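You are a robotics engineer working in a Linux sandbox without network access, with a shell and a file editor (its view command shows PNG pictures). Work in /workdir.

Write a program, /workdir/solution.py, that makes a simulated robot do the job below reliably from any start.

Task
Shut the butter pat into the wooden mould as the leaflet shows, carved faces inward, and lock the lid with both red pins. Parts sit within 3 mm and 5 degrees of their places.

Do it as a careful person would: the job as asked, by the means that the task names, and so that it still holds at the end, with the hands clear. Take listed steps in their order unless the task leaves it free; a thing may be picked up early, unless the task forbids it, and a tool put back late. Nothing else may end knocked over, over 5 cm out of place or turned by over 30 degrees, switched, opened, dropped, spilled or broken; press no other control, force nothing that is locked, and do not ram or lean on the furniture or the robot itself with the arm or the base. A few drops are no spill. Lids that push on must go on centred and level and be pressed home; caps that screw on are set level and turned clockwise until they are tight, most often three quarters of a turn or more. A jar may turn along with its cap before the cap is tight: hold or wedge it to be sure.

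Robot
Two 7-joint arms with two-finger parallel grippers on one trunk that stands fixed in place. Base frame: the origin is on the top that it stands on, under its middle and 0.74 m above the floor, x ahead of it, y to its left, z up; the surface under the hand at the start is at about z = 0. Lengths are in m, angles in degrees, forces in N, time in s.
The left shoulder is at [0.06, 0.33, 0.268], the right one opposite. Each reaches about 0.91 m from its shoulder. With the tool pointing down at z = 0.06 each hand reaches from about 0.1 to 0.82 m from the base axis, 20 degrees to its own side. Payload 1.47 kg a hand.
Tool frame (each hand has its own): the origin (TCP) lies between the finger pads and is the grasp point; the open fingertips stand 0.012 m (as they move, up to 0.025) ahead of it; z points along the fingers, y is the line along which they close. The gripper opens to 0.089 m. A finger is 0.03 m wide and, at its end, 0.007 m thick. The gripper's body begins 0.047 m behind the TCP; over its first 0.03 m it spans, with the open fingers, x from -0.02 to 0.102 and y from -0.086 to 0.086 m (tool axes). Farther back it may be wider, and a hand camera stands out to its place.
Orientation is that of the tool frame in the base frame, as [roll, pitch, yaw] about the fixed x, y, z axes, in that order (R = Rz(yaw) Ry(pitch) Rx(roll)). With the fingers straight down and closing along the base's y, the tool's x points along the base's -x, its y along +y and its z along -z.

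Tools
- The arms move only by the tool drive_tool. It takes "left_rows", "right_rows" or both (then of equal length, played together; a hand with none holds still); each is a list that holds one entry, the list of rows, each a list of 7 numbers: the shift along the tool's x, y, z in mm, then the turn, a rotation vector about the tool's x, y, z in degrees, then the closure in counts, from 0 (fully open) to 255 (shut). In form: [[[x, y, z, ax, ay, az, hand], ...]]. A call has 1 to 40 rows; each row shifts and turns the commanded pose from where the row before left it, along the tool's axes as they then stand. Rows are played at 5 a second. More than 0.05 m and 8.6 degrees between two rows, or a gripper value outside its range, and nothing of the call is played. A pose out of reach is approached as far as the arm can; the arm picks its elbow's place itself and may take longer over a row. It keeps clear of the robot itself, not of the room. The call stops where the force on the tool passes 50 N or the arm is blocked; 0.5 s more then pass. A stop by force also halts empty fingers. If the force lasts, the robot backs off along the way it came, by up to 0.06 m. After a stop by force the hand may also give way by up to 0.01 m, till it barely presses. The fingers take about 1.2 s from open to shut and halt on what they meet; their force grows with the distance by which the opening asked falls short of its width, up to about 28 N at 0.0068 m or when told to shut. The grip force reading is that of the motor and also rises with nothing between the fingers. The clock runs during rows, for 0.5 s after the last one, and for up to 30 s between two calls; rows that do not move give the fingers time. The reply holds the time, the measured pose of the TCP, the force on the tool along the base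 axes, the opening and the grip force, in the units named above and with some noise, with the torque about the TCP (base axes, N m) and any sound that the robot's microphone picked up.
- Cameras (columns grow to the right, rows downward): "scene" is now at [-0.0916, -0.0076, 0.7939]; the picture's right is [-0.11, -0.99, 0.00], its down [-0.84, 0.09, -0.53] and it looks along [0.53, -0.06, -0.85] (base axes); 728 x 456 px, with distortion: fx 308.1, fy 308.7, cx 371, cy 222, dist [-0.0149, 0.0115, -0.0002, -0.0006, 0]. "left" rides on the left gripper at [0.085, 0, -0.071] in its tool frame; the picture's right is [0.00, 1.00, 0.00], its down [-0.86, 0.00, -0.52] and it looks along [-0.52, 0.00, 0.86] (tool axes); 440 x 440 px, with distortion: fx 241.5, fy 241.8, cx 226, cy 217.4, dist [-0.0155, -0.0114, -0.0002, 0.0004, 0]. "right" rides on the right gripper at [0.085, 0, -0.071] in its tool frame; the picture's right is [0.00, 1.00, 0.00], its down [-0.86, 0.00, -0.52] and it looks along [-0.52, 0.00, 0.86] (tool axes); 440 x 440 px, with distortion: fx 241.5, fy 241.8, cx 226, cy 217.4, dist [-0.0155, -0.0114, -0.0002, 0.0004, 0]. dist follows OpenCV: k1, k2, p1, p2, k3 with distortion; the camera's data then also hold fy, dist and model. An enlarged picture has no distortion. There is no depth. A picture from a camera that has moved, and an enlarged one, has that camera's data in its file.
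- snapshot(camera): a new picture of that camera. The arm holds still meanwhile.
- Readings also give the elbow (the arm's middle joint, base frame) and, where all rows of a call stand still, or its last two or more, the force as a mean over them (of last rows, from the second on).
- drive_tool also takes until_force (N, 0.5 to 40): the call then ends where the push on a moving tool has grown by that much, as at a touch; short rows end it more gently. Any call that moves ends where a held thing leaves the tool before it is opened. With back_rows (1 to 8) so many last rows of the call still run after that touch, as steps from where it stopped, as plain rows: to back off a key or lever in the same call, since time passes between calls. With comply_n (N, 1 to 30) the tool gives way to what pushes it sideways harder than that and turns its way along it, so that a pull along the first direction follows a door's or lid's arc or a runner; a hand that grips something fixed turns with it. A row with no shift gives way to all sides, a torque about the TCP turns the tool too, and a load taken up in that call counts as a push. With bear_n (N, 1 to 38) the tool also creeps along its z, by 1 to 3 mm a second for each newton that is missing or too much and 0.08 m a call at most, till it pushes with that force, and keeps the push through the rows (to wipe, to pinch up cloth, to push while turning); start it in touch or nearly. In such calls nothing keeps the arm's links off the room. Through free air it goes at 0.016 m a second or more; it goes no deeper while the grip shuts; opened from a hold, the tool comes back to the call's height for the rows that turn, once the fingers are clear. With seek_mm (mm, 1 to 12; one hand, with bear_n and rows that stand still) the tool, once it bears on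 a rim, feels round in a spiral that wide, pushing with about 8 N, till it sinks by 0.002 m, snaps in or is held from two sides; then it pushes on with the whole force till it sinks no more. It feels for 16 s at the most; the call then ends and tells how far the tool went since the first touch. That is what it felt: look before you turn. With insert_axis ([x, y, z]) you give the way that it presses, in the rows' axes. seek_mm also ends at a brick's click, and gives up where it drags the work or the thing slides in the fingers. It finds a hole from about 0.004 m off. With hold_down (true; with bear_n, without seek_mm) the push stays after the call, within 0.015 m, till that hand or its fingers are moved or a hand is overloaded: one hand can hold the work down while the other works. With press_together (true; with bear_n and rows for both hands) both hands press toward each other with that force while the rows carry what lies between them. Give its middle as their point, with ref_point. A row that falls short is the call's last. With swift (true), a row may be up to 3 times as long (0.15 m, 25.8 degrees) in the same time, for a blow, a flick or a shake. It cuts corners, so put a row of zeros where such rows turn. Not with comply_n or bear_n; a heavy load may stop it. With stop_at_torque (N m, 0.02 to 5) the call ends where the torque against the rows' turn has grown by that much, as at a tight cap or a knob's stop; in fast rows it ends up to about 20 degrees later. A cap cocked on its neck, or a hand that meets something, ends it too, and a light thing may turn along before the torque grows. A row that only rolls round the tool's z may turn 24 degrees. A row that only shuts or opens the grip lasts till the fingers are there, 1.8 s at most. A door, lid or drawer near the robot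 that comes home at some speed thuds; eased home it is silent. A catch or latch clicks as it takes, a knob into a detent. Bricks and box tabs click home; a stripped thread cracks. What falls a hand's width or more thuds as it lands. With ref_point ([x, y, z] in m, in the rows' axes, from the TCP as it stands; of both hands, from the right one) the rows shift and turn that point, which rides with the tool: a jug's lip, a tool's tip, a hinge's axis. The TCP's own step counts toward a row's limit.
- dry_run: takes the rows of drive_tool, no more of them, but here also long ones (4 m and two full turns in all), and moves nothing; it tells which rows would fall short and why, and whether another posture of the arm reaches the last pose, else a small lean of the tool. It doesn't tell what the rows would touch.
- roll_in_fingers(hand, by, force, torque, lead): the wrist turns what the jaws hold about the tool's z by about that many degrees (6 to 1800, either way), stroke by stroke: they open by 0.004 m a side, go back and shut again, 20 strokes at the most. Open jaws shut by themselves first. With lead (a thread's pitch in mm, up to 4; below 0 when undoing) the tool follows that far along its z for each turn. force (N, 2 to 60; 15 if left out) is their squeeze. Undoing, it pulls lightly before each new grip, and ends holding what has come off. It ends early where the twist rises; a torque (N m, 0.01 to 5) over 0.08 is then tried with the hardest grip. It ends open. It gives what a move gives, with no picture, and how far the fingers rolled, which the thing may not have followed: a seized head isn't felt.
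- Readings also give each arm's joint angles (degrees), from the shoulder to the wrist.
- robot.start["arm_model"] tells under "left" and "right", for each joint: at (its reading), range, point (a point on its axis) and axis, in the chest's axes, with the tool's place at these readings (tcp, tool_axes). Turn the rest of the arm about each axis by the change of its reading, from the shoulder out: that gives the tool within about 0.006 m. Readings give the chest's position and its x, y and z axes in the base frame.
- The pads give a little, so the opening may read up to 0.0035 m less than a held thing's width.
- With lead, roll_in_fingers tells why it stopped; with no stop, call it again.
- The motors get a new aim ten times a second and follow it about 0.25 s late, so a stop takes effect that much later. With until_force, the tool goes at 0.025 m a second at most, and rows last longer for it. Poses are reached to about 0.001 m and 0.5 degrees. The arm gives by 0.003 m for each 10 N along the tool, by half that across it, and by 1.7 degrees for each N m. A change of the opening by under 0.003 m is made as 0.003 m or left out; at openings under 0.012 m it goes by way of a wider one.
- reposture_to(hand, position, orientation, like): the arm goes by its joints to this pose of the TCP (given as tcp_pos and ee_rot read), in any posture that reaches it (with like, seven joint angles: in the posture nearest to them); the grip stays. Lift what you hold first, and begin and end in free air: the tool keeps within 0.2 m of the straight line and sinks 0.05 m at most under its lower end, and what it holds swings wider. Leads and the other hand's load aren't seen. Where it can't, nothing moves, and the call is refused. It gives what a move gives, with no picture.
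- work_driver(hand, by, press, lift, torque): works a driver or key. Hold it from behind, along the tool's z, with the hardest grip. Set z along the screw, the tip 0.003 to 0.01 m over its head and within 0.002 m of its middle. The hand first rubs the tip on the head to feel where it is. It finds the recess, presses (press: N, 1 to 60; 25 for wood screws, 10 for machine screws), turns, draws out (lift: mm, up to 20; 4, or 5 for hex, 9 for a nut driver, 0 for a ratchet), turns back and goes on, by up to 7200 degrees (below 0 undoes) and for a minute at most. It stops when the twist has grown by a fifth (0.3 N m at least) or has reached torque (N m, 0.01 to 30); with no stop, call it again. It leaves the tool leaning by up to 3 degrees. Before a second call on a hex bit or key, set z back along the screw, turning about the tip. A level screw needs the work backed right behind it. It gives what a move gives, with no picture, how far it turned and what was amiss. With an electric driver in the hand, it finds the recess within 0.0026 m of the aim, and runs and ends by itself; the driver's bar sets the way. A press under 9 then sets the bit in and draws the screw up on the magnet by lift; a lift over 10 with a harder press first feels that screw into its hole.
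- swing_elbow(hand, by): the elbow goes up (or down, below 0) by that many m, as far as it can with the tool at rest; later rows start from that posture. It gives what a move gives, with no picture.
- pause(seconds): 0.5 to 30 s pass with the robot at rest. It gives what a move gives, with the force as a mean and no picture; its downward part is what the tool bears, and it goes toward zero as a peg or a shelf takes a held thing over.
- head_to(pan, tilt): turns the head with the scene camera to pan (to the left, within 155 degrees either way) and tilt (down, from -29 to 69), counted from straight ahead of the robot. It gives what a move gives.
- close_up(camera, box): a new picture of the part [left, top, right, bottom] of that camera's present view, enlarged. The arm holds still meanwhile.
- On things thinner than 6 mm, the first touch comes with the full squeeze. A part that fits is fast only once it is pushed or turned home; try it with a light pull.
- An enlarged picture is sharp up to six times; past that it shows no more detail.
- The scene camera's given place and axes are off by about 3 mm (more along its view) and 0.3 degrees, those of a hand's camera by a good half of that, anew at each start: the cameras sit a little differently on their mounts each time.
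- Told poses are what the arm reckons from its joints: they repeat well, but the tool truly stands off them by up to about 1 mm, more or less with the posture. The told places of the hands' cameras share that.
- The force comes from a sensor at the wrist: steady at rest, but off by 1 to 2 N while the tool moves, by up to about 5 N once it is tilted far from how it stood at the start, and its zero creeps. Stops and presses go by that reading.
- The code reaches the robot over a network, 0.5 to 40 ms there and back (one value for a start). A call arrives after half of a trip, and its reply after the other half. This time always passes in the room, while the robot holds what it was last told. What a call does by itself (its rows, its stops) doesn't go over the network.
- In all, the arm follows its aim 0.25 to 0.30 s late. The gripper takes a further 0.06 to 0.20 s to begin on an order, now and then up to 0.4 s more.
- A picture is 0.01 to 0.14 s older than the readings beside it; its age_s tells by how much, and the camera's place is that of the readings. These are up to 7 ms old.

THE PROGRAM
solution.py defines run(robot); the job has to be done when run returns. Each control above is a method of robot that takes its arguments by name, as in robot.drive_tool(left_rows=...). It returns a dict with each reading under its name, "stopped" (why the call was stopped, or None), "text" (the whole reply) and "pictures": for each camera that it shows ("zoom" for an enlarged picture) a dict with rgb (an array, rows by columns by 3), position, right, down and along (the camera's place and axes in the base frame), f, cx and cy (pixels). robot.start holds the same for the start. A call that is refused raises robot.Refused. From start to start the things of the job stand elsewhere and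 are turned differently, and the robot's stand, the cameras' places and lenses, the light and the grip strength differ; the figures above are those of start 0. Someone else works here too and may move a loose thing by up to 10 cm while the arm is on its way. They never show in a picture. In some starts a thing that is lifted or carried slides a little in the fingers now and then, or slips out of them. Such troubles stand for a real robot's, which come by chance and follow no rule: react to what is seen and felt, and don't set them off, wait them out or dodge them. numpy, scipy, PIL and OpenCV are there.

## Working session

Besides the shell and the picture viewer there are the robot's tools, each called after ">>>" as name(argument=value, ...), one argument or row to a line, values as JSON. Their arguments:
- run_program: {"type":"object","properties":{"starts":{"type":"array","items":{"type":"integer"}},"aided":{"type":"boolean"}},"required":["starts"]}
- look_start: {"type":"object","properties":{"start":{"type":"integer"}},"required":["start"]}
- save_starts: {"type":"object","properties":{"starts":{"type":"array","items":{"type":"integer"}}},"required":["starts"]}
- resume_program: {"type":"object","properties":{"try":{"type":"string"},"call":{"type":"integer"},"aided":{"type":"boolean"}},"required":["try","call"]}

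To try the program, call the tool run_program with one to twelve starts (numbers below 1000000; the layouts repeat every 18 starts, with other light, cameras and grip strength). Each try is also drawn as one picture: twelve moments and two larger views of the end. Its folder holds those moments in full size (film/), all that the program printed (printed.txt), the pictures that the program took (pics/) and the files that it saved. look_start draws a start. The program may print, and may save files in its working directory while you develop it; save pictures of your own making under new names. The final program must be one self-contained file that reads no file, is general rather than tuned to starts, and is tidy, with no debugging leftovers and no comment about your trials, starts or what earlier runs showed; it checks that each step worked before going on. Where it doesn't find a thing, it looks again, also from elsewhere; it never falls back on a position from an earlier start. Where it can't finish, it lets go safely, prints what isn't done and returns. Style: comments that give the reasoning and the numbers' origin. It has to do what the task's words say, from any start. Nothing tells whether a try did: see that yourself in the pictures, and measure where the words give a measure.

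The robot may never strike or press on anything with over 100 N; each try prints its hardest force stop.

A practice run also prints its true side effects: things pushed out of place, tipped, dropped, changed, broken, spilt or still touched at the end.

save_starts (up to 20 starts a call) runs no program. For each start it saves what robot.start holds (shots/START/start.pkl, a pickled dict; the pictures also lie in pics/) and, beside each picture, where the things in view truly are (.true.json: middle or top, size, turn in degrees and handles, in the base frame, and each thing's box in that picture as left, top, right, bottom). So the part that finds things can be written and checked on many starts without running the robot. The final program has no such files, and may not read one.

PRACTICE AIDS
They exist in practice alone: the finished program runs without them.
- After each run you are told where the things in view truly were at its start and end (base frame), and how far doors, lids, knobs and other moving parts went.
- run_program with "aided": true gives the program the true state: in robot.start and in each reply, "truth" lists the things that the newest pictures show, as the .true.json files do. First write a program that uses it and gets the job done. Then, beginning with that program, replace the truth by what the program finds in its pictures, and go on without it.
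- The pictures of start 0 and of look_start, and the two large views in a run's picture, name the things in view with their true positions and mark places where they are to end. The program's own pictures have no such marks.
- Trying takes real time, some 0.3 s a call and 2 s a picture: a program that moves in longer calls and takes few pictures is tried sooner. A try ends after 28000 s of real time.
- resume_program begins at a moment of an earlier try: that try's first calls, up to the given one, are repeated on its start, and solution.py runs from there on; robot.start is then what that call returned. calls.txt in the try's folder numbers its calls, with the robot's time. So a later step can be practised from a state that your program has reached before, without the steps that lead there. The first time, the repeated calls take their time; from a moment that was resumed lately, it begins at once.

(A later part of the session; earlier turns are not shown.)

```bash
cd /workdir && cat dev/table.py
```

```text
from see import *


# ---------------------------------------------------------------------------------------------
# What lies where
# ---------------------------------------------------------------------------------------------

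SIDES = ("tall side", "low side")
PARTS = SIDES + ("lid", "butter", "pin")
FLAT = ("base", "board", "rack")
# The part of the table that the hands can reach.
TABLE = np.array([(0.03, -0.72), (0.95, 0.6)])
# For each kind: the turn after which it looks the same again, the height (mm) at which it is
# kept (on the table, on the 10 mm board or rack, in a cradle), and the least score of a find.
KINDS = {"leaflet": (360, 0, 0.36), "base": (180, 0, 0.36), "board": (360, 0, 0.18), "rack": (180, 0, 0.2),
         "tall side": (180, 10, 0.4), "low side": (180, 10, 0.45), "lid": (180, 10, 0.36),
         "butter": (1, 10, 0.27), "pin": (180, 27, 0.36)}
ROUND_ABOUT = {"pin": 0, "butter": 2}       # the axis about which a turn doesn't show
RUMMAGE = 0.15                              # how far round a spot a fallen part is sought


class Thing(Body):
    def __init__(self, kind):
        super().__init__(SHAPES[kind], None)        # no pose while it isn't found
        self.kind = kind
        self.faced = kind not in SIDES              # a side's pose has the carved face on +y once this is set
        self.seat = None                            # its pose on the base once it is fitted
        self.held = False
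        self.last = None                            # its last pose, once it has gone missing
        self.fallen = False                         # it may lie any way round, and on anything


def attitudes(kind):
    """Lists of the ways in which a part may lie, as turns: first on level ground, then propped up on something."""
    if kind in ROUND_ABOUT:
        level, tilts = [(0, 0)] + [(0, 90)] * (kind == "butter"), itertools.product((0,), range(0, 91, 15))
    else:
        level, tilts = [(0, 0), (90, 0)], itertools.product(range(0, 181, 18), (0, 18, -18, 38, -38, 62, -62))
    return [[turn(Y, pitch) @ turn(X, roll) for roll, pitch in group] for group in (level, [tilt for tilt in tilts if tilt not in level])]


def levelled(thing, T):
    """The same pose of a round part, turned so that its y axis is level and its z axis doesn't point down."""
    if thing.kind not in ROUND_ABOUT:
        return T
    axis = T[:3, ROUND_ABOUT[thing.kind]] * (1 if thing.kind == "pin" or T[2, 2] > 0 else -1)
    y = unit(np.cross(Z, axis + 1e-6 * X))
    R = np.c_[axis, y, np.cross(axis, y)] if thing.kind == "pin" else np.c_[np.cross(y, axis), y, axis]
    return pose(apply(T, thing.shape.middle), R) @ shift(*-thing.shape.middle)


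def edge_gap(body, others):
    """The least distance of a body's edges from the table and the others; negative where it sticks in one."""
    points = apply(body.T, body.shape.points)
    return min([points[:, 2].min()] + [other.shape.distance(apply(inv(other.T), points)).min() for other in others])


def joined(bodies):
    """One shape made of several, for the search."""
    return Shape([apply(body.T, hull.points) / MM for body in bodies for hull in body.shape.hulls], 5)


class Table:
    def __init__(self):
        self.things = [Thing(kind) for kind in KINDS for _ in range(2 if kind in SIDES or kind == "pin" else 1)]
        self.leaflet, self.base, self.board, self.rack = self.things[:4]
        self.moulds = {}

    def known(self, but=None):
        return [thing for thing in self.things if thing.T is not None and thing is not but]

    def standing(self, but=None):
        return [thing for thing in self.known(but) if not thing.held]

    def loose(self, *kinds):
        return [thing for thing in self.standing() if thing.kind in kinds and thing.seat is None]

    def fitted(self, *kinds):
        return [thing for thing in self.things if thing.seat is not None and (not kinds or thing.kind in kinds)]

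    def put(self, thing, T):
        """Sets a pose; what is fitted to the thing or stands on it goes along."""
        if thing is self.base:
            for part in self.fitted():
                part.T = None if T is None else T @ part.seat
        elif thing in (self.board, self.rack) and thing.T is not None and T is not None:
            for part in self.loose(*PARTS):
                if self.over(thing, part.middle):
                    part.T = T @ inv(thing.T) @ part.T
        thing.T = T

    def lose(self, thing):
        if thing.T is not None:
            thing.last, thing.held, thing.seat = thing.T, False, None
            self.put(thing, None)

    def over(self, tray, point):
        return tray.T is not None and tray.shape.distance(apply(inv(tray.T), np.r_[point[:2], 5 * MM])) < 0

    def play(self, thing):
        """How far a resting thing's pose may be from a level guess. Lid and butter may lie aslant on
        the board's edge; sides and pins show too little of their height and tilt to leave them free."""
        if thing.fallen:        # it was measured from two sides
            return spread(2, 2)
        if thing.kind in ("lid", "butter"):
            return spread(5, (6, 6, 3))
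        if thing.kind == "pin":
            return spread((5, 5, 1), (1, 0.5, 4))
        return spread((5, 5, 0.7), (1, 0.3, 3) if thing.kind in SIDES else (0.2, 0.2, 3))

    def match(self, thing, T, views, sigma=None, reach=4 * MM, whole=False):
        """Fits a thing's edges; with `whole`, the base's together with those of what is fitted to it."""
        sigma = np.array(self.play(thing) if sigma is None else sigma)
        if thing.kind in ROUND_ABOUT:
            sigma[3 + ROUND_ABOUT[thing.kind]] = 1e-4
        others = [other for other in self.known(thing) if other.kind != "leaflet" or thing.kind != "board"]
        if whole and thing is self.base:
            return fit(self.outline(thing), T, views, sigma, [other for other in others if other.seat is None], reach)
        return fit(thing.shape, T, views, sigma, others, reach)

    def cradle(self, point, turned=0):
        """The pose of a pin in the cradle at that point, if there is one."""
        cradles = [self.board.T @ turn(Z, turned) @ shift(x * MM, -65 * MM, 27 * MM) @ turn(Z, 90)
                   for x in CRADLES if self.board.T is not None]
        return next((T for T in cradles if np.linalg.norm(T[:3, 3] - point) < 0.015), None)

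    def rested(self, thing, T, view):
        """One view hardly tells a thing's height, so this slides it along the line of sight till it
        rests on what is under it: the table, the board, the rack or a cradle."""
        height, trays = KINDS[thing.kind][1] * MM, (self.board, self.rack)
        if height and all(tray.T is not None for tray in trays):
            ray = T[:3, 3] - view.eye
            kept = T[:3, 3] + ray * (height - T[2, 3]) / ray[2]
            if thing.kind != "pin" or all(self.cradle(kept, turned) is None for turned in (0, 180)):
                height = 10 * MM * any(self.over(tray, kept) for tray in trays) - thing.shape.low[2]
        ray = T[:3, 3] - view.eye
        return shift(*(ray * (height - T[2, 3]) / ray[2])) @ T

    def settled(self, thing, T, within):
        """Sets a stray part down on what is under it, if that changes its height by less than `within`.
        What a shift of 2 mm would clear is beside it, not under it."""
        others = [other for other in self.standing(thing) if other is not self.leaflet]
        poses = [shift(z=lift) @ T for lift in np.arange(-within, within, 0.5 * MM)]
        asides = [shift(*offset) for offset in np.array([(0, 0, 0)] + round_piece([(2, 0)], 6)) * MM]
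        lowest = next((P for P in poses if any(edge_gap(Body(thing.shape, aside @ P), others) > 0 for aside in asides)), poses[0])
        return T if lowest is poses[0] else lowest

    def taken(self, thing, T):
        """Whether another thing is known to be where this one would be."""
        middle = apply(T, thing.shape.middle)
        if thing.kind in FLAT:
            return any(np.linalg.norm(other.middle - middle) < 0.12 for other in self.standing(thing) if other.kind in FLAT)
        return any(np.linalg.norm(other.middle - middle) < 0.025 or other.shape.distance(apply(inv(other.T), middle)) < 2 * MM
                   for other in self.standing(thing) if other.kind in PARTS)

    # ----- close by

    def track(self, thing, view, within):
        """Updates a thing that is within that distance of its last pose; tells whether it was there."""
        found = self.match(thing, thing.T, [view])
        if thing.fallen:
            found = max(found, self.match(thing, thing.T, [view], reach=8 * MM), key=lambda f: f.merit)
        elif found.merit < 0.75:
            search = Search(view, thing.T[:2, 3] - within, thing.T[:2, 3] + within, 2 * MM if within < 0.05 else 3 * MM, thing.shape.radius + 0.02)
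            yaws = heading(thing.T) + (np.arange(-12, 13, 2) if within < 0.05 else np.arange(-60, 61, 3)) * (thing.kind != "butter")
            rest = shift(z=self.rested(thing, thing.T, view)[2, 3])
            starts = [self.rested(thing, T, view) for _, T in likeliest([search], self.outline(thing), rest, np.unique(yaws), count=3)]
            if thing is self.base and self.fitted():
                starts = [self.match(thing, T, [view], whole=True).T for T in starts]
            finds = [self.match(thing, T, [view]) for T in starts if not self.taken(thing, T)]
            found = max([found] + finds, key=lambda f: f.merit)
        if found.merit < 0.58:
            return False
        stray = thing.fallen or thing.kind == "pin" and self.cradle(thing.middle) is None
        self.put(thing, self.settled(thing, found.T, 4 * MM) if stray else found.T)
        return True

    def align(self, view, mark):
        """Shifts a view till it agrees with the known pose of a thing; tells whether it shows that thing."""
        found = self.match(mark, mark.T, [view], spread(4, (0.3, 0.3, 1)), 7 * MM)
        if found.match > 0.55 and found.seen > 0.15:
            view.T = mark.T @ inv(found.T) @ view.T
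            return True
        return False

    def track_around(self, thing, view):
        """Updates a thing and its neighbours; tells whether it, and the rack that holds it, were there."""
        near = [other for other in self.standing() if other.seat is None and other is not self.leaflet
                and np.linalg.norm(other.middle - thing.middle) < other.shape.radius + 0.06]
        there = {other: self.track(other, view, 0.02) for other in near}
        return there[thing] and (thing.kind not in SIDES or there.get(self.rack, True))

    def outline(self, thing):
        """The shape to search for: the base with what is fitted to it."""
        parts = tuple(self.fitted())
        if thing is not self.base or not parts:
            return thing.shape
        if parts not in self.moulds:
            self.moulds[parts] = joined([Body(thing.shape, np.eye(4))] + [Body(part.shape, part.seat) for part in parts])
        return self.moulds[parts]

    # ----- anywhere

    def candidates(self, thing, search):
        """Lists of (score, pose): first where the thing is kept before use, then from all of the table."""
        period, height, _ = KINDS[thing.kind]
        shapes = [(self.outline(thing), period, COLOURS[thing.kind])]
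        if thing.kind in SIDES and self.rack.T is not None:
            yield [(1.0, self.rack.T @ shift(0, y * MM, 10 * MM)) for y in SLOTS]
        if thing is self.base and self.fitted():
            shapes = [(self.outline(thing), 360, None)]
        if thing is self.rack and len(self.fitted()) < 3:       # the sides hide most of it, so it is sought with them
            sides = [Body(SHAPES[kind], shift(0, y * MM, 10 * MM)) for kind, y in zip(2 * SIDES, SLOTS)]
            shapes.insert(0, (joined([Body(thing.shape, np.eye(4))] + sides), 360, None))
        for shape, period, colour in shapes:
            # The yaw's step moves the outline by one cell or so.
            yaws = np.arange(0, period, np.clip(math.degrees(1.25 * search.cell / np.linalg.norm(shape.high[:2])), 2, 8))
            best = likeliest([search], shape, shift(z=height * MM), yaws, colour, 10 if thing.kind in SIDES else 5)
            yield [(score, self.rested(thing, T, search.view)) for score, T in best]

    def seek(self, thing, search, least):
        """The best fit of a thing that matches at least that well, or None."""
        for starts in self.candidates(thing, search):
            finds = [(score, self.match(thing, T, [search.view], reach=5 * MM, whole=True))
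                     for score, T in starts if score > KINDS[thing.kind][2] and not self.taken(thing, T)]
            finds = [(score * (0.5 + f.match), f) for score, f in finds if f.match > least and not self.taken(thing, f.T)]
            if finds:
                return max(finds, key=lambda find: find[0])[1]
        return None

    def survey(self, view, low, high):
        """Seeks, in that rectangle of the table, what is missing and what the view doesn't show where it was."""
        search = Search(view, low, high, 4 * MM, 0.24)
        for thing in self.things:
            if thing.held or thing.seat is not None or thing.fallen and thing.T is not None:
                continue
            least = 0.7 if thing.kind in SIDES else 0.3
            if thing.T is not None:
                there = self.match(thing, thing.T, [view], reach=7 * MM, whole=True)
                if there.seen < 0.15 or there.match > 0.6:
                    continue
                least = max(least, there.match + 0.15)
            found = self.seek(thing, search, least)
            if found and (thing.T is None or apart(thing.T, found.T)[0] > 0.02):
                thing.T, thing.faced, thing.fallen = None, thing.kind not in SIDES, False
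                self.put(thing, found.T)
        self.cradle_pins()
        self.read_faces(view)

    def resting_poses(self, thing, views, spot):
        """Lists of poses to try for a part that may lie any way round, the likeliest lists first."""
        yield [thing.last]
        searches = [Search(view, spot[:2] - RUMMAGE, spot[:2] + RUMMAGE, 3.5 * MM, 0.09, steepest=0.8) for view in views]
        shape, lifts = thing.shape, np.array([0, 10, 20, 32, 46, 62, 78, 90]) * MM      # up to the lid's top
        for turns in attitudes(thing.kind):
            starts = []
            for R in turns:
                rest = R @ shift(*-shape.middle)
                rest[2, 3] -= apply(rest, shape.corners)[:, 2].min()
                starts += likeliest(searches, shape, rest, np.arange(0, 360, 7.5), COLOURS[thing.kind], 4, lifts)
            yield [T for _, T in sorted(starts, key=lambda start: -start[0])[:30]]

    def rummage(self, thing, views, spot):
        """Seeks a missing part round the spot, however it lies; tells whether it is there."""
        others, finds, best = [other for other in self.standing(thing) if other is not self.leaflet], [], None
        firm = [other for other in others if other.kind in FLAT or other.seat is not None]      # it may have knocked the rest aside
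        for starts in self.resting_poses(thing, views, spot):
            for T in starts:
                found = self.match(thing, self.match(thing, T, views, spread(8, 10), 8 * MM).T, views, spread(4, 5), 3 * MM)
                # Two cameras may be 3 mm off each, which makes 12 mm in height.
                body = Body(thing.shape, self.settled(thing, found.T, 12 * MM) if found.merit > 0.68 else found.T)
                if edge_gap(body, firm) > -3.5 * MM and edge_gap(body, others) < 4 * MM and not self.taken(thing, body.T):
                    finds.append(found._replace(T=body.T))      # it neither sticks in something nor floats
            best = max(finds, key=lambda f: (f.merit - 0.45) * (0.3 + f.seen), default=None)
            if best and best.merit > 0.8:
                break
        if best is None or best.merit < 0.68:       # with so many poses to choose from, clutter can match up to 0.63
            return False
        thing.T, thing.fallen = levelled(thing, best.T), True
        if thing.kind in SIDES:     # one that came straight down has its faces as before
            thing.T = min(thing.T, thing.T @ turn(Z, 180), key=lambda T: apart(T, thing.last)[1])
            thing.faced &= bool(apart(thing.T, thing.last)[1] < 20 and np.linalg.norm((thing.T - thing.last)[:2, 3]) < 0.015)
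        return True

    def cradle_pins(self):
        """The board's outline is the same either way round, and a far pin is a few pixels: each sets the other right."""
        if self.board.T is not None:
            if any(self.cradle(pin.middle, 180) is not None for pin in self.loose("pin")):
                self.board.T = self.board.T @ turn(Z, 180)
            for pin in self.loose("pin"):
                cradle = self.cradle(pin.middle)
                pin.T = pin.T if cradle is None or pin.fallen else cradle

    def read_faces(self, view):
        for side in self.standing():
            if not side.faced:
                found = self.match(side, side.T, [view])
                face = found.match > 0.65 and carved_face(view, side.kind, found.T, self.known(side))
                if face:
                    side.T, side.faced = found.T @ turn(Z, 90 - 90 * face), True

    def sort_sides(self, view):
        """From a slant, tall and low sides can be told apart, and their faces read."""
        if self.rack.T is not None:
            self.track(self.rack, view, 0.02)
        unread = [side for side in self.things if side.kind in SIDES and side.seat is None and (side.T is None or not (side.faced or side.fallen))]
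        places = [side.T for side in unread]

        def merit(order):
            for side, T in zip(unread, order):
                side.T, side.faced, side.fallen = T, False, False
            return sum(self.match(side, side.T, [view]).match for side in unread if side.T is not None)

        talls = sum(side.kind == SIDES[0] for side in unread)
        orders = [[places[i] for i in chosen + tuple(set(range(len(places))) - set(chosen))]
                  for chosen in itertools.combinations(range(len(places)), talls)]
        merit(max(orders, key=merit))
        self.read_faces(view)
```

```bash
cd /workdir && sed -n 1,330p dev/job.py
```

```text
from hold import *


# ---------------------------------------------------------------------------------------------
# Getting about and finding things
# ---------------------------------------------------------------------------------------------

ORDER = ("tall side", "low side", "butter", "lid", "pin")       # as on the leaflet
# The task allows 3 mm and 5 degrees; a part of that is kept for the measurement's error.
IN_PLACE = 2.5 * MM, 4


class Scout:
    def __init__(self, rig, table, planner):
        self.rig, self.table, self.planner = rig, table, planner

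    def go(self, arm, posture):
        """Moves one arm; the other gets out of the way first."""
        try:
            arm.other.travel(PARKED, self.table.standing())
        except NoWay:
            self.park()
        arm.travel(posture, self.table.standing())

    def park(self):
        """Each arm may be in the other's way, so the first is tried again after the second."""
        first, second = sorted(self.rig.arms, key=lambda arm: (arm.load is not None, abs(arm.q - PARKED).max()))
        with contextlib.suppress(NoWay):
            first.travel(PARKED, self.table.standing())
        for arm in (second, first):
            arm.travel(PARKED, self.table.standing())

    def begin(self):
        for arm in self.rig.arms:       # above all that may stand on the table
            arm.move(shift(z=max(0, 0.37 - arm.T[2, 3])) @ arm.T)
            arm.calibrate()
            arm.set_opening(30 * MM)
        self.survey()

    def survey(self):
        """Seeks anew, with the scene camera, whatever isn't where it was."""
        self.park()
        self.table.survey(self.rig.overview(), *TABLE)
        places = np.concatenate([thing.corners for thing in self.table.standing()] + [[arm.shoulder for arm in self.rig.arms]])
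        self.rig.area = places[:, :2].min(0) - 0.05, places[:, :2].max(0) + 0.05

    def inspect(self, point, azimuths, slants, distance):
        """Brings an empty hand's camera to look at the point; gives that arm, or None if none gets there."""
        outlooks = [(k / 2, azimuth, slant, distance) for azimuth in azimuths for k, slant in enumerate(slants)]
        found = self.planner.viewpoint([arm for arm in self.rig.arms if arm.load is None], point, outlooks)
        if found is None:
            return None
        self.go(*found)
        return found[0]

    def look_twice(self, spot, reach):
        """Pictures, from two sides, of what is within reach of a spot. The nearest big thing ties them together."""
        table, views, azimuths = self.table, [], np.arange(0, 360, 30)
        marks = sorted(table.loose(*FLAT), key=lambda mark: np.linalg.norm(mark.middle - spot))[:1]
        for _ in range(2):
            arm = self.inspect(spot, azimuths, (35, 25, 45), 0.32)
            if arm:
                view = arm.look(spot + np.array(round_piece([(reach, 0)])))
                for mark in marks:
                    table.align(view, mark) if views else table.track(mark, view, 0.02)
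                views.append(view)
                azimuths = math.degrees(math.atan2(*(view.eye - spot)[1::-1])) + np.array([60, -60, 90, -90, 120, -120])
        return views

    def retrieve(self, thing, spot=None):
        """Looks for a part that has fallen, by default round where it was last; tells whether it is found."""
        spot = np.r_[(apply(thing.last, thing.shape.middle) if spot is None else spot)[:2], 0.03]
        views = self.look_twice(spot, RUMMAGE)
        found = views and self.table.rummage(thing, views, spot)
        for view in views:
            self.table.read_faces(view)
        return found

    def search(self, kind):
        """Looks for a thing that the scene camera doesn't show: from close by, round the board and the rack first."""
        table = self.table
        lost = [thing for thing in table.things if thing.kind == kind and kind in PARTS and thing.T is None and thing.last is not None]
        spots = [apply(thing.last, thing.shape.middle) for thing in lost] + [thing.middle for thing in table.loose("board", "rack", "base")]
        grid = [np.array([x, y, 0]) for x, y in itertools.product(*(np.arange(low + 0.1, high, 0.25) for low, high in TABLE.T))]
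        for spot in spots + sorted(grid, key=lambda p: min((np.linalg.norm(p - s) for s in spots), default=0)):
            if any(self.retrieve(thing, spot) for thing in lost[:1]):
                return
            arm = self.inspect(spot, range(0, 360, 45), (15, 30, 45), 0.36)
            if arm:
                table.survey(arm.look(), spot[:2] - 0.22, spot[:2] + 0.22)
            if table.loose(kind):
                return

    def read_faces(self, side):
        """Looks at a side's faces; from 42 degrees off plumb on, its neighbour in the rack hides the flower."""
        near = np.concatenate([other.corners for other in self.table.loose(*SIDES) if np.linalg.norm(other.middle - side.middle) < 0.2])
        for azimuths in ((90, 270), (90,), (270,)):
            arm = self.inspect(side.middle, heading(side.T) + np.array(azimuths), (35, 28, 42), 0.27)
            if arm:
                self.table.sort_sides(arm.look(near))
            if side.faced or side.T is None:        # it may have turned out to be of the other kind
                return
        self.table.lose(side)
        raise Trouble(f"the carved face of a {side.kind} can't be told")

    def find(self, kind):
        """The loose things of that kind, once at least one is known."""
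        for seek in (None, self.survey, lambda: self.search(kind)):
            if seek:
                seek()
            while unread := [side for side in self.table.loose(kind) if not side.faced]:
                self.read_faces(unread[0])
            if self.table.loose(kind):
                return self.table.loose(kind)
        raise Trouble(f"the {kind} is nowhere to be seen")

    def check_on(self, things):
        """Takes a close look at things and their neighbours, whose poses from afar are a few millimetres off."""
        for thing in things:
            arm = not thing.fallen and self.inspect(thing.middle, range(0, 360, 45), (15, 30, 45), 0.27)
            if arm and not self.table.track_around(thing, arm.look()):
                self.table.lose(thing)

    def review(self):
        """Tells whether the parts that were fitted last are still in place; they hold the others there."""
        table, base, in_place = self.table, self.table.base, True
        parts = next(filter(None, map(table.fitted, ORDER[::-1])), [])
        views = self.look_twice(base.middle, 0.13) if parts and base.T is not None else []
        if not views or table.match(base, base.T, views).merit < 0.58:
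            return not parts
        for part in parts:
            found = table.match(part, part.T, views, spread(3, 3))
            if found.merit > 0.7:
                part.T, part.seat = found.T, inv(base.T) @ found.T
                gone = not any(np.less(misfit(part, base.T @ seat), IN_PLACE).all() for seat in SEATS[part.kind])
            else:
                gone = found.merit < 0.45 and found.seen > 0.3
            if gone:
                table.lose(part)
                table.rummage(part, views, base.middle)
                in_place = False
        return in_place


# ---------------------------------------------------------------------------------------------
# Fitting one part
# ---------------------------------------------------------------------------------------------

TOUCH = 3.5         # N: just above the 2 N by which the force reading is off in a move
# mm by which the opening asked falls short of the butter's width. Butter and pads give by 1 mm for each 2.2 N,
# after the first 1.1 mm; so this grips with some 4 N: enough for its weight of 1 N, and well under the 7 N that dent it.
BUTTER_SQUEEZE = 3
# Where to aim (mm, across the way in) when a part that looks well aimed still catches: the joints' play is 0.6 mm.
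NUDGES = np.array([(0, 0), (0, 0), (0.7, 0), (-0.7, 0), (0, 0.7), (0, -0.7), (0.9, 0.9), (-0.9, -0.9), (0.9, -0.9), (-0.9, 0.9)]) * MM


class Moved(Trouble):
    """The base isn't where it was."""


class Fitting:
    """One go at taking a part of some kind and fitting it."""

    def __init__(self, scout, kind):
        self.scout, self.rig, self.table, self.planner = scout, scout.rig, scout.table, scout.planner
        self.kind, self.handling, self.base = kind, HANDLING[kind], scout.table.base
        self.thing = self.arm = self.grasp = self.home = self.watcher = self.seat = None

    def run(self):
        if not self.lodged():
            fittable = self.approach()
            self.pick()
            if not fittable:
                raise Trouble(f"the {self.kind} has to be laid down in a better way")
            self.deliver()
            self.finish()
        elif self.kind in ("butter", "pin"):
            self.come_back()
            self.finish()
        self.thing.seat, self.thing.fallen = inv(self.base.T) @ self.thing.T, False

    def lodged(self):
        """Whether a part is in its place already, or so near it that a push will do: the butter
        anywhere on the mould's floor, a pin with its tip in the hole."""
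        self.scout.find("base")
        near = {"butter": (12 * MM, 10), "pin": (38 * MM, 15)}.get(self.kind, IN_PLACE)
        for self.thing, self.seat in itertools.product(self.scout.find(self.kind), self.planner.free_seats(self.kind)):
            if np.less(misfit(self.thing, self.base.T @ self.seat), near).all():
                if self.kind != "pin" or self.left() >= 0 and self.aside() < 6 * MM:
                    return True
        self.thing = self.seat = None
        return False

    # ----- taking it

    def choose(self):
        """The plan for the next part, and whether that is to fit it or only to get it to lie better.
        A part that lies on the base is in the way of the others."""
        planner = self.planner
        for looked in (False, True):
            self.scout.find("base")
            things = self.scout.find(self.kind)
            things = [thing for thing in things if self.table.over(self.base, thing.middle)] or things
            plan = planner.fetch(things, grasps(self.kind), planner.ways_in)
            if plan:
                return plan, True
            if not looked:
                self.scout.check_on(things)
        planner.awkward += [thing.T for thing in things]
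        plan = planner.fetch(things, rescue_grasps(self.kind), functools.partial(planner.ways_down, spots=planner.clearings(things[0])))
        plan = plan or planner.fetch(things[:1], planner.drags(things[0]))
        if plan is None:
            self.thing = things[0]      # to be measured again
            raise Trouble(f"no hand can take the {self.kind}")
        return plan, False

    def approach(self):
        """Brings a hand just over a part, looking at it on the way down. Tells whether it can be fitted so."""
        for _ in range(3):
            (self.thing, self.arm, self.grasp, posture), fittable = self.choose()
            if not self.arm.calibrated:
                self.arm.calibrate()
            self.planner.tried.append((self.arm, self.planner.reach(self.thing, self.grasp)[1]))
            self.arm.set_opening(self.grasp.open * MM)
            self.scout.go(self.arm, posture)
            if self.hover():
                return fittable
            self.withdraw()
            if self.thing.T is None:
                self.scout.retrieve(self.thing) if self.thing.fallen else self.scout.survey()
        raise Trouble(f"the {self.kind} isn't where it was seen")

    def hover(self):
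        """Comes down till the fingertips are just above the part. Tells whether it still lies as planned."""
        table, thing, arm, planned = self.table, self.thing, self.arm, self.thing.T
        for height in (0.06, 0.035, None):
            if not (table.track_around(thing, arm.look()) and table.track(thing, arm.look(thing.corners), 0.02)):
                table.lose(thing)
                return False
            if apart(planned, thing.T)[0] > 0.025 or self.planner.room(thing, self.grasp) < CLEARANCE / 2:
                return False
            if height and arm.feel(self.planner.reach(thing, self.grasp)[1] @ shift(z=-height), TOUCH + 1):
                raise Trouble(f"the hand met something over the {self.kind}")
        return True

    def pick(self):
        thing, arm, grasp = self.thing, self.arm, self.grasp
        _, at, after = self.planner.reach(thing, grasp)
        if arm.feel(at @ shift(z=-0.028), TOUCH + 1) or arm.feel(at, TOUCH + 1):
            if apart(arm.T, at)[0] > 2.5 * MM:      # else it is the table, a little higher than reckoned
                raise Trouble(f"the hand met something over the {self.kind}")
            arm.feel(shift(z=1.5 * MM) @ arm.T, 15)
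        if not grasp.width:
            arm.drag(grasp.stroke)
            arm.feel(arm.aim @ shift(z=-0.04), 12)
            raise Trouble(f"the {self.kind} had to be dragged to where a hand can take it")
        self.grip_softly() if self.kind == "butter" else arm.set_opening(0)
        if not self.holds() or abs(arm.opening - grasp.width * MM) > 4 * MM:
            arm.set_opening(grasp.open * MM)
            raise Trouble(f"the fingers missed the {self.kind}")
        thing.held, arm.load, self.home = True, Body(thing.shape, inv(grasp.tool)), thing.T @ grasp.spin
        self.step(after, 15)

    def grip_softly(self):
        """Fingers that come from far overshoot, and the least step is 3 mm; so each go starts from 3 mm over the butter's width."""
        arm, opening = self.arm, (self.grasp.width - BUTTER_SQUEEZE) * MM
        for _ in range(5):
            arm.set_opening((self.grasp.width + 3) * MM)
            arm.set_opening(opening)
            forces = [self.rig.call("pause", seconds=1)[f"{arm.name}_finger_force"] for _ in range(2)]
            if 2.4 <= min(forces) and max(forces) <= 6:
                return
            if abs(forces[1] - forces[0]) < 1:
                opening += np.clip((forces[1] - 4) / 2.2, -0.7, 0.7) * MM

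    def holds(self):
        """Fingers that stand free read next to no force, unless they are shut; the lightest grip reads 2.4 N.
        After a slip they take a moment to settle."""
        arm = self.arm
        if arm.jolted or arm.squeeze < 2:
            self.rig.call("pause", seconds=0.8)
            arm.jolted = False
        return arm.squeeze > 1.2 and arm.opening > 4 * MM

    def step(self, T, force=TOUCH, creep=False):
        """A slow move with the part in the hand; tells whether it was stopped."""
        stopped = self.arm.creep(T, force) if creep else self.arm.feel(T, force)
        if not self.holds():
            raise Trouble(f"the {self.kind} has slipped out")
        return stopped

    def carry(self, ways):
        """Takes the part to the start of the best of the ways; gives where that one leads."""
        arm = self.arm
        self.seat = self.watcher = None
        grasp = self.grasp._replace(tool=inv(arm.load.T))
        delivery = self.planner.delivery(arm, self.thing, grasp, arm.aim, arm.q[None], np.zeros(1), ways)
        if delivery is None:
            raise NoWay(f"the {arm.name} hand has nowhere to take the {self.kind}")
        if isinstance(delivery.route, list):
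            arm.other.travel(PARKED, self.table.standing())
            arm.move(*delivery.route)
        else:
            self.withdraw()
            self.scout.go(arm, delivery.route)
        if not self.holds():
            raise Trouble(f"the {self.kind} has slipped out")
        self.thing.T = arm.T @ arm.load.T
        return delivery.goal

    def bring(self):
        """Carries the part over a free seat, and has the other hand watch it there."""
        arm, base, tool = self.arm, self.base, inv(self.arm.load.T)
        self.scout.find("base")
        seat = self.carry(self.planner.ways_in)
        planned, view = base.T, arm.look()
        if not (self.table.track(base, view, 0.02) or self.table.track(base, view, 0.12)):
            self.scout.survey()
            raise Moved("the base isn't where it was seen")
        way = self.planner.way_in(self.thing, seat, tool)
        if apart(planned, base.T)[0] > 0.02 or way is None:
            raise Moved("the base keeps moving")
        self.seat = seat
        self.watch(way, tool)

    def watch(self, way, tool):
        found = self.planner.watchpoint(self.arm, self.thing, way, tool)
        if found:
            with contextlib.suppress(NoWay):
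                self.arm.other.travel(found[1], self.table.standing())
```

```bash
cd /workdir && sed -n 330,620p dev/job.py
```

```text
                self.arm.other.travel(found[1], self.table.standing())
                self.watcher = self.arm.other

    def deliver(self):
        for goes_left in (3, 2, 1, 0):
            try:
                self.bring()
                self.insert()
                break
            except Moved:
                if not goes_left:
                    raise
                self.withdraw()
        self.let_go(self.handling.release)
        if self.kind != "pin":      # it drops the rest of the way
            self.thing.T = self.base.T @ self.seat

    def let_go(self, opening):
        thing, arm = self.thing, self.arm
        thing.T, thing.held, arm.load = arm.T @ arm.load.T, False, None
        arm.set_opening(opening * MM)

    # ----- measuring it against the base

    def views(self, close):
        """Pictures of the part and the base together, so that the cameras' errors cancel; the
        watcher's comes last. `close` adds enlarged ones of the part's ends."""
        table, base, thing, arm = self.table, self.base, self.thing, self.arm
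        both = np.r_[base.corners, thing.corners]
        views, before = [arm.look(both)], base.T
        if not table.track(base, views[0], 0.02):
            raise Moved("the base isn't where it was seen")
        if close:
            corners = thing.shape.corners
            ends = [corners] if self.kind in ROUND_ABOUT else [corners[side * corners[:, 0] > corners[:, 0].max() - 0.022] for side in (1, -1)]
            ahead = shift(*(0.012 * self.way)) @ thing.T
            views += [arm.look(np.r_[apply(thing.T, end), apply(ahead, end)]) for end in ends]
            table.put(base, table.match(base, base.T, views, reach=1.5 * MM).T)
        if not thing.held:
            thing.T = base.T @ inv(before) @ thing.T
        if self.watcher:
            view = self.watcher.look(both)
            views += [view] * table.align(view, base)
        return views

    def measure(self, views, sigma, offsets, yaws=(0,)):
        """Updates the part's pose; if it isn't about where it was, it is sought at those offsets and turns."""
        thing, wide = self.thing, views[:1] + views[1:][-1:]
        finds = [self.table.match(thing, thing.T, wide, sigma, 3 * MM)]
        if finds[0].merit < 0.78:
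            finds += [self.table.match(thing, shift(*offset) @ thing.T @ turn(Z, yaw), wide, sigma) for offset in offsets for yaw in yaws]
        found = self.table.match(thing, max(finds, key=lambda find: find.merit).T, views, sigma, 1.5 * MM)
        if found.merit < 0.5:
            raise Trouble(f"the {self.kind} isn't where it should be")
        thing.T = found.T

    def sight(self, close=True):
        """Measures how the part lies in the fingers. The pads hold it centred and square
        between them, if it is flat; along them it may have slid and turned. The lid's knob is round."""
        arm = self.arm
        self.thing.T = arm.T @ arm.load.T
        play = spread((4, 1, 4), (0.7, 4, 0.7) if self.kind in SIDES else (2, 4, 3)).reshape(2, 3)
        slides = [arm.T[:3, :3] @ np.array([x, 0, z]) * MM for x in (-12, -6, 0, 6, 12) for z in (-6, 0, 6, 12)]
        yaws = (0, 5, -5, 10, -10) if self.kind == "lid" else (0,)
        self.measure(self.views(close), np.sqrt(play ** 2 @ arm.load.T[:3, :3] ** 2).ravel(), slides, yaws)
        arm.load.T = inv(arm.T) @ self.thing.T

    @property
    def way(self):
        """The direction in which the part goes in."""
        return (self.base.T @ self.seat)[:3, 0] if self.kind == "pin" else -self.base.T[:3, 2]

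    def miss(self):
        """From the part's middle to where that is to be."""
        T = self.arm.T @ self.arm.load.T if self.thing.held else self.thing.T
        return apply(self.base.T @ self.seat - T, self.thing.shape.middle)

    def left(self):
        """How far the part still has to go."""
        return self.miss() @ self.way

    def aside(self):
        """How far it is beside its way."""
        return np.linalg.norm(np.cross(self.miss(), self.way))

    # ----- putting it in

    def hand(self, distance, nudge=(0, 0)):
        """The hand's pose that puts the part that far from its seat."""
        seat = self.seat @ (shift(0, *nudge) if self.kind == "pin" else shift(*nudge))
        return self.base.T @ off_seat(self.kind, seat, distance) @ inv(self.arm.load.T)

    def onward(self, distance):
        return shift(*(distance * self.way)) @ self.arm.aim

    def shortfall(self):
        short = self.planner.shortfall(self.kind, self.seat, inv(self.arm.load.T))
        if short is None:
            raise Trouble(f"the {self.kind} has slid too far in the fingers")
        return short

    def pass_gate(self, gate):
        """Takes aim just before the part meets an edge, and creeps 5 mm past it."""
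        for nudge in NUDGES:
            self.step(self.hand(gate + 10 * MM))
            self.sight()
            self.step(self.hand(gate + 7 * MM, nudge))
            if not self.step(self.hand(max(self.shortfall(), gate - 5 * MM), nudge), creep=True):
                return
            self.step(self.onward(-4 * MM), 15)
        raise Trouble(f"the {self.kind} keeps catching on an edge")

    def insert(self):
        gates = np.array(self.handling.gates) * MM
        self.sight(close=False)
        self.step(self.base.T @ over_seat(self.kind, self.seat) @ inv(self.arm.load.T))
        for force in (TOUCH + 1, TOUCH + 4, TOUCH + 8):
            for gate in gates:
                self.pass_gate(gate)
            short = self.shortfall()
            if self.kind == "butter":       # nothing guides it, so it is steered all the way
                self.step(self.hand(short), creep=True)
            else:                           # aimed past the seat, it ends with a touch
                self.step(self.onward(self.left() - (short or -1.5 * MM)), force)
            self.sight()
            if self.left() < self.shortfall() + 2 * MM and self.aside() < 2 * MM:
                return
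            gates = gates[-1:]
            self.step(self.onward(self.left() - gates[0] - 5 * MM), 15)
        raise Trouble(f"the {self.kind} doesn't go in")

    # ----- once it is let go

    def over_butter(self, yaw, height):
        """The shut hand, upright, with its fingertips that far over the butter's top."""
        return shift(*self.thing.middle[:2], self.base.T[2, 3] + height) @ from_above(0, 18 + 46, yaw)

    def come_back(self):
        """Brings a shut hand to a pin or the butter that isn't quite in its place."""
        if self.kind == "pin":
            pushes = [self.base.T @ self.seat @ pusher(back) for back in (self.left() + 7 * MM, 0)]
            ways = [[shift(z=0.07) @ pushes[0]] + pushes]
        else:
            ways = [[self.over_butter(yaw, height) for height in (0.08, 0)] for yaw in range(0, 360, 45)]
        found = self.planner.errand(ways)
        if found is None:
            raise Trouble(f"no hand can reach the {self.kind}")
        self.arm, posture, way = found
        self.arm.set_opening(0)
        self.scout.go(self.arm, posture)
        self.views(False)       # tells where the base is by this hand's reckoning
        self.watch(way, inv(self.thing.T) @ way[1])

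    def push_pin(self):
        """Pushes the pin home with the edge of the shut fingers, and measures it after each push."""
        arm, back, error, ended = self.arm, self.left(), 0, None

        def hand(back):
            return self.base.T @ self.seat @ shift(error) @ pusher(back)

        def behind(T):
            return (hand(0) - T)[:3, 3] @ self.way

        arm.feel(self.onward(max(-0.015, behind(arm.aim) - back - 7 * MM)), TOUCH)      # level, till it is off the lid's ear
        if arm.feel(hand(back + 7 * MM), TOUCH + 1):
            raise Trouble("the hand met something behind the pin")
        arm.set_opening(0)
        for force in (TOUCH, TOUCH, TOUCH, TOUCH + 1, TOUCH + 2, TOUCH + 4):
            # It tips over the edge of the lid's ear, 15 mm before the post's middle, till its tip has used up 2.1 mm of play.
            sag = (back > 15 * MM) * 2.1 * MM / min(47 * MM - back, 21 * MM)
            self.thing.T = self.base.T @ self.seat @ shift(-15 * MM, 0, -0.9 * MM) @ turn(Y, -math.degrees(sag)) @ shift(15 * MM - back)
            self.measure(self.views(True), spread((4, 1, 1.5), 3), [d * MM * self.way for d in (-9, -6, -3, 3, 6, 9)])
            back = self.left()
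            if back < 1.2 * MM:
                return
            if ended is not None:       # the fingers weren't where they were thought to be, unless the mould went along
                error += np.clip(back - behind(ended), 0, 2 * MM)
            stopped = any(arm.feel(hand(to), force) for to in [back + 3 * MM] + [10 * MM] * int(back > 10 * MM) + [0])
            ended, back = None if stopped else arm.T, min(back, behind(arm.T))
            arm.feel(self.onward(-5 * MM), 15)

    def centre_butter(self):
        """The butter may skid as it lands. The shut fingertips drag it back by its top."""
        arm = self.arm
        arm.set_opening(0)
        for height in (0.04, 5 * MM):
            if arm.feel(self.over_butter(heading(arm.T), height), TOUCH):
                raise Trouble("the hand met something over the butter")
        arm.drag(self.miss() * [1, 1, 0])

    def finish(self):
        """Brings the part the rest of the way, takes the hand away and checks the result."""
        if self.kind == "pin":
            self.push_pin()
        for drags_left in (4, 3, 2, 1, 0):
            self.withdraw()
            offsets = np.array(box((-5, 0, 5), (-5, 0, 5), (0, 8))) * MM
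            self.measure(self.views(True), spread((3, 3, 2), 2), offsets)
            if self.kind != "butter" or self.aside() < 1.5 * MM or self.left() > 8 * MM or not drags_left:
                break
            self.centre_butter()
        distance, angle = misfit(self.thing, self.base.T @ self.seat)
        if not np.less((distance, angle), IN_PLACE).all():
            raise Trouble(f"the {self.kind} sits {distance / MM:.0f} mm and {angle:.0f} degrees off its place")

    def withdraw(self):
        """Straight up, till the fingertips and what they hold are clear of the mould's 118 mm."""
        arm = self.arm
        if arm.load and self.kind == "pin" and self.seat is not None:
            arm.feel(self.onward(min(0, self.left() - 0.06)), 12)
        lowest = apply(arm.T @ arm.load.T, arm.load.shape.corners)[:, 2].min() if arm.load else arm.T[2, 3] - 0.025
        if lowest < 0.14:
            arm.feel(shift(z=min(0.03, 0.14 - lowest)) @ arm.aim, 12)
        if lowest < 0.11:
            arm.feel(shift(z=0.11 - lowest) @ arm.aim, 12)

    # ----- after a mishap

    def lay_down(self):
        """Sets the part on a clear spot of the table, else where it was taken from, else on what is under it."""
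        arm, spots = self.arm, self.planner.clearings(self.thing)

        def ways(thing, grasp, start):
            yield from self.planner.ways_down(thing, grasp, start, spots)
            yield 20, self.home, [shift(z=CARRY) @ self.home @ grasp.tool, self.home @ grasp.tool]

        with contextlib.suppress(NoWay):
            self.carry(ways)
        lowest = apply(arm.aim @ arm.load.T, self.thing.shape.corners)[:, 2].min()
        if not self.step(shift(z=min(0, 0.015 - lowest)) @ arm.aim):
            self.step(shift(z=-0.025) @ arm.aim)
        self.let_go(self.grasp.open)
        arm.feel(arm.aim @ shift(z=-0.035), TOUCH + 1)

    def clear_hand(self):
        """Leaves the hand empty and clear of everything."""
        if self.arm is None:
            return
        if self.thing.held and self.holds():
            self.withdraw()
        if self.thing.held:
            self.lay_down() if self.holds() else self.let_go(self.grasp.width + 2)
        self.withdraw()

    def recover(self):
        """Finds out what has become of the part and of the others."""
        thing, scout = self.thing, self.scout
        self.clear_hand()
        self.arm = None
        if thing is not None and thing.seat is None:
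            self.table.lose(thing)
            scout.retrieve(thing)
            self.thing = None
        scout.survey()
        scout.review()


# ---------------------------------------------------------------------------------------------
# The job
# ---------------------------------------------------------------------------------------------

GOES = 20       # enough for most parts to fall once: a fallen part may take three goes


def to_do(table):
    """The kinds of the parts that aren't fitted, in the leaflet's order."""
    return [thing.kind for kind in ORDER for thing in table.things if thing.kind == kind and thing.seat is None]


def run(robot):
    rig, table = Rig(robot), Table()
    scout, fitting = Scout(rig, table, Planner(rig, table)), None
    for _ in range(GOES):
        try:
            fitting.recover() if fitting else scout.begin()
            while to_do(table):
                fitting = Fitting(scout, to_do(table)[0])
                fitting.run()
            if scout.review():
                scout.park()
                print("Done: the mould is shut and locked.")
                return
        except Trouble as trouble:
            print(f"Taking stock again, as {trouble}.")
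    for step in (fitting.clear_hand, scout.park) if fitting else ():
        with contextlib.suppress(Trouble):
            step()
    print(f"Not done: {', '.join(to_do(table)) or 'the last check'}.")
```

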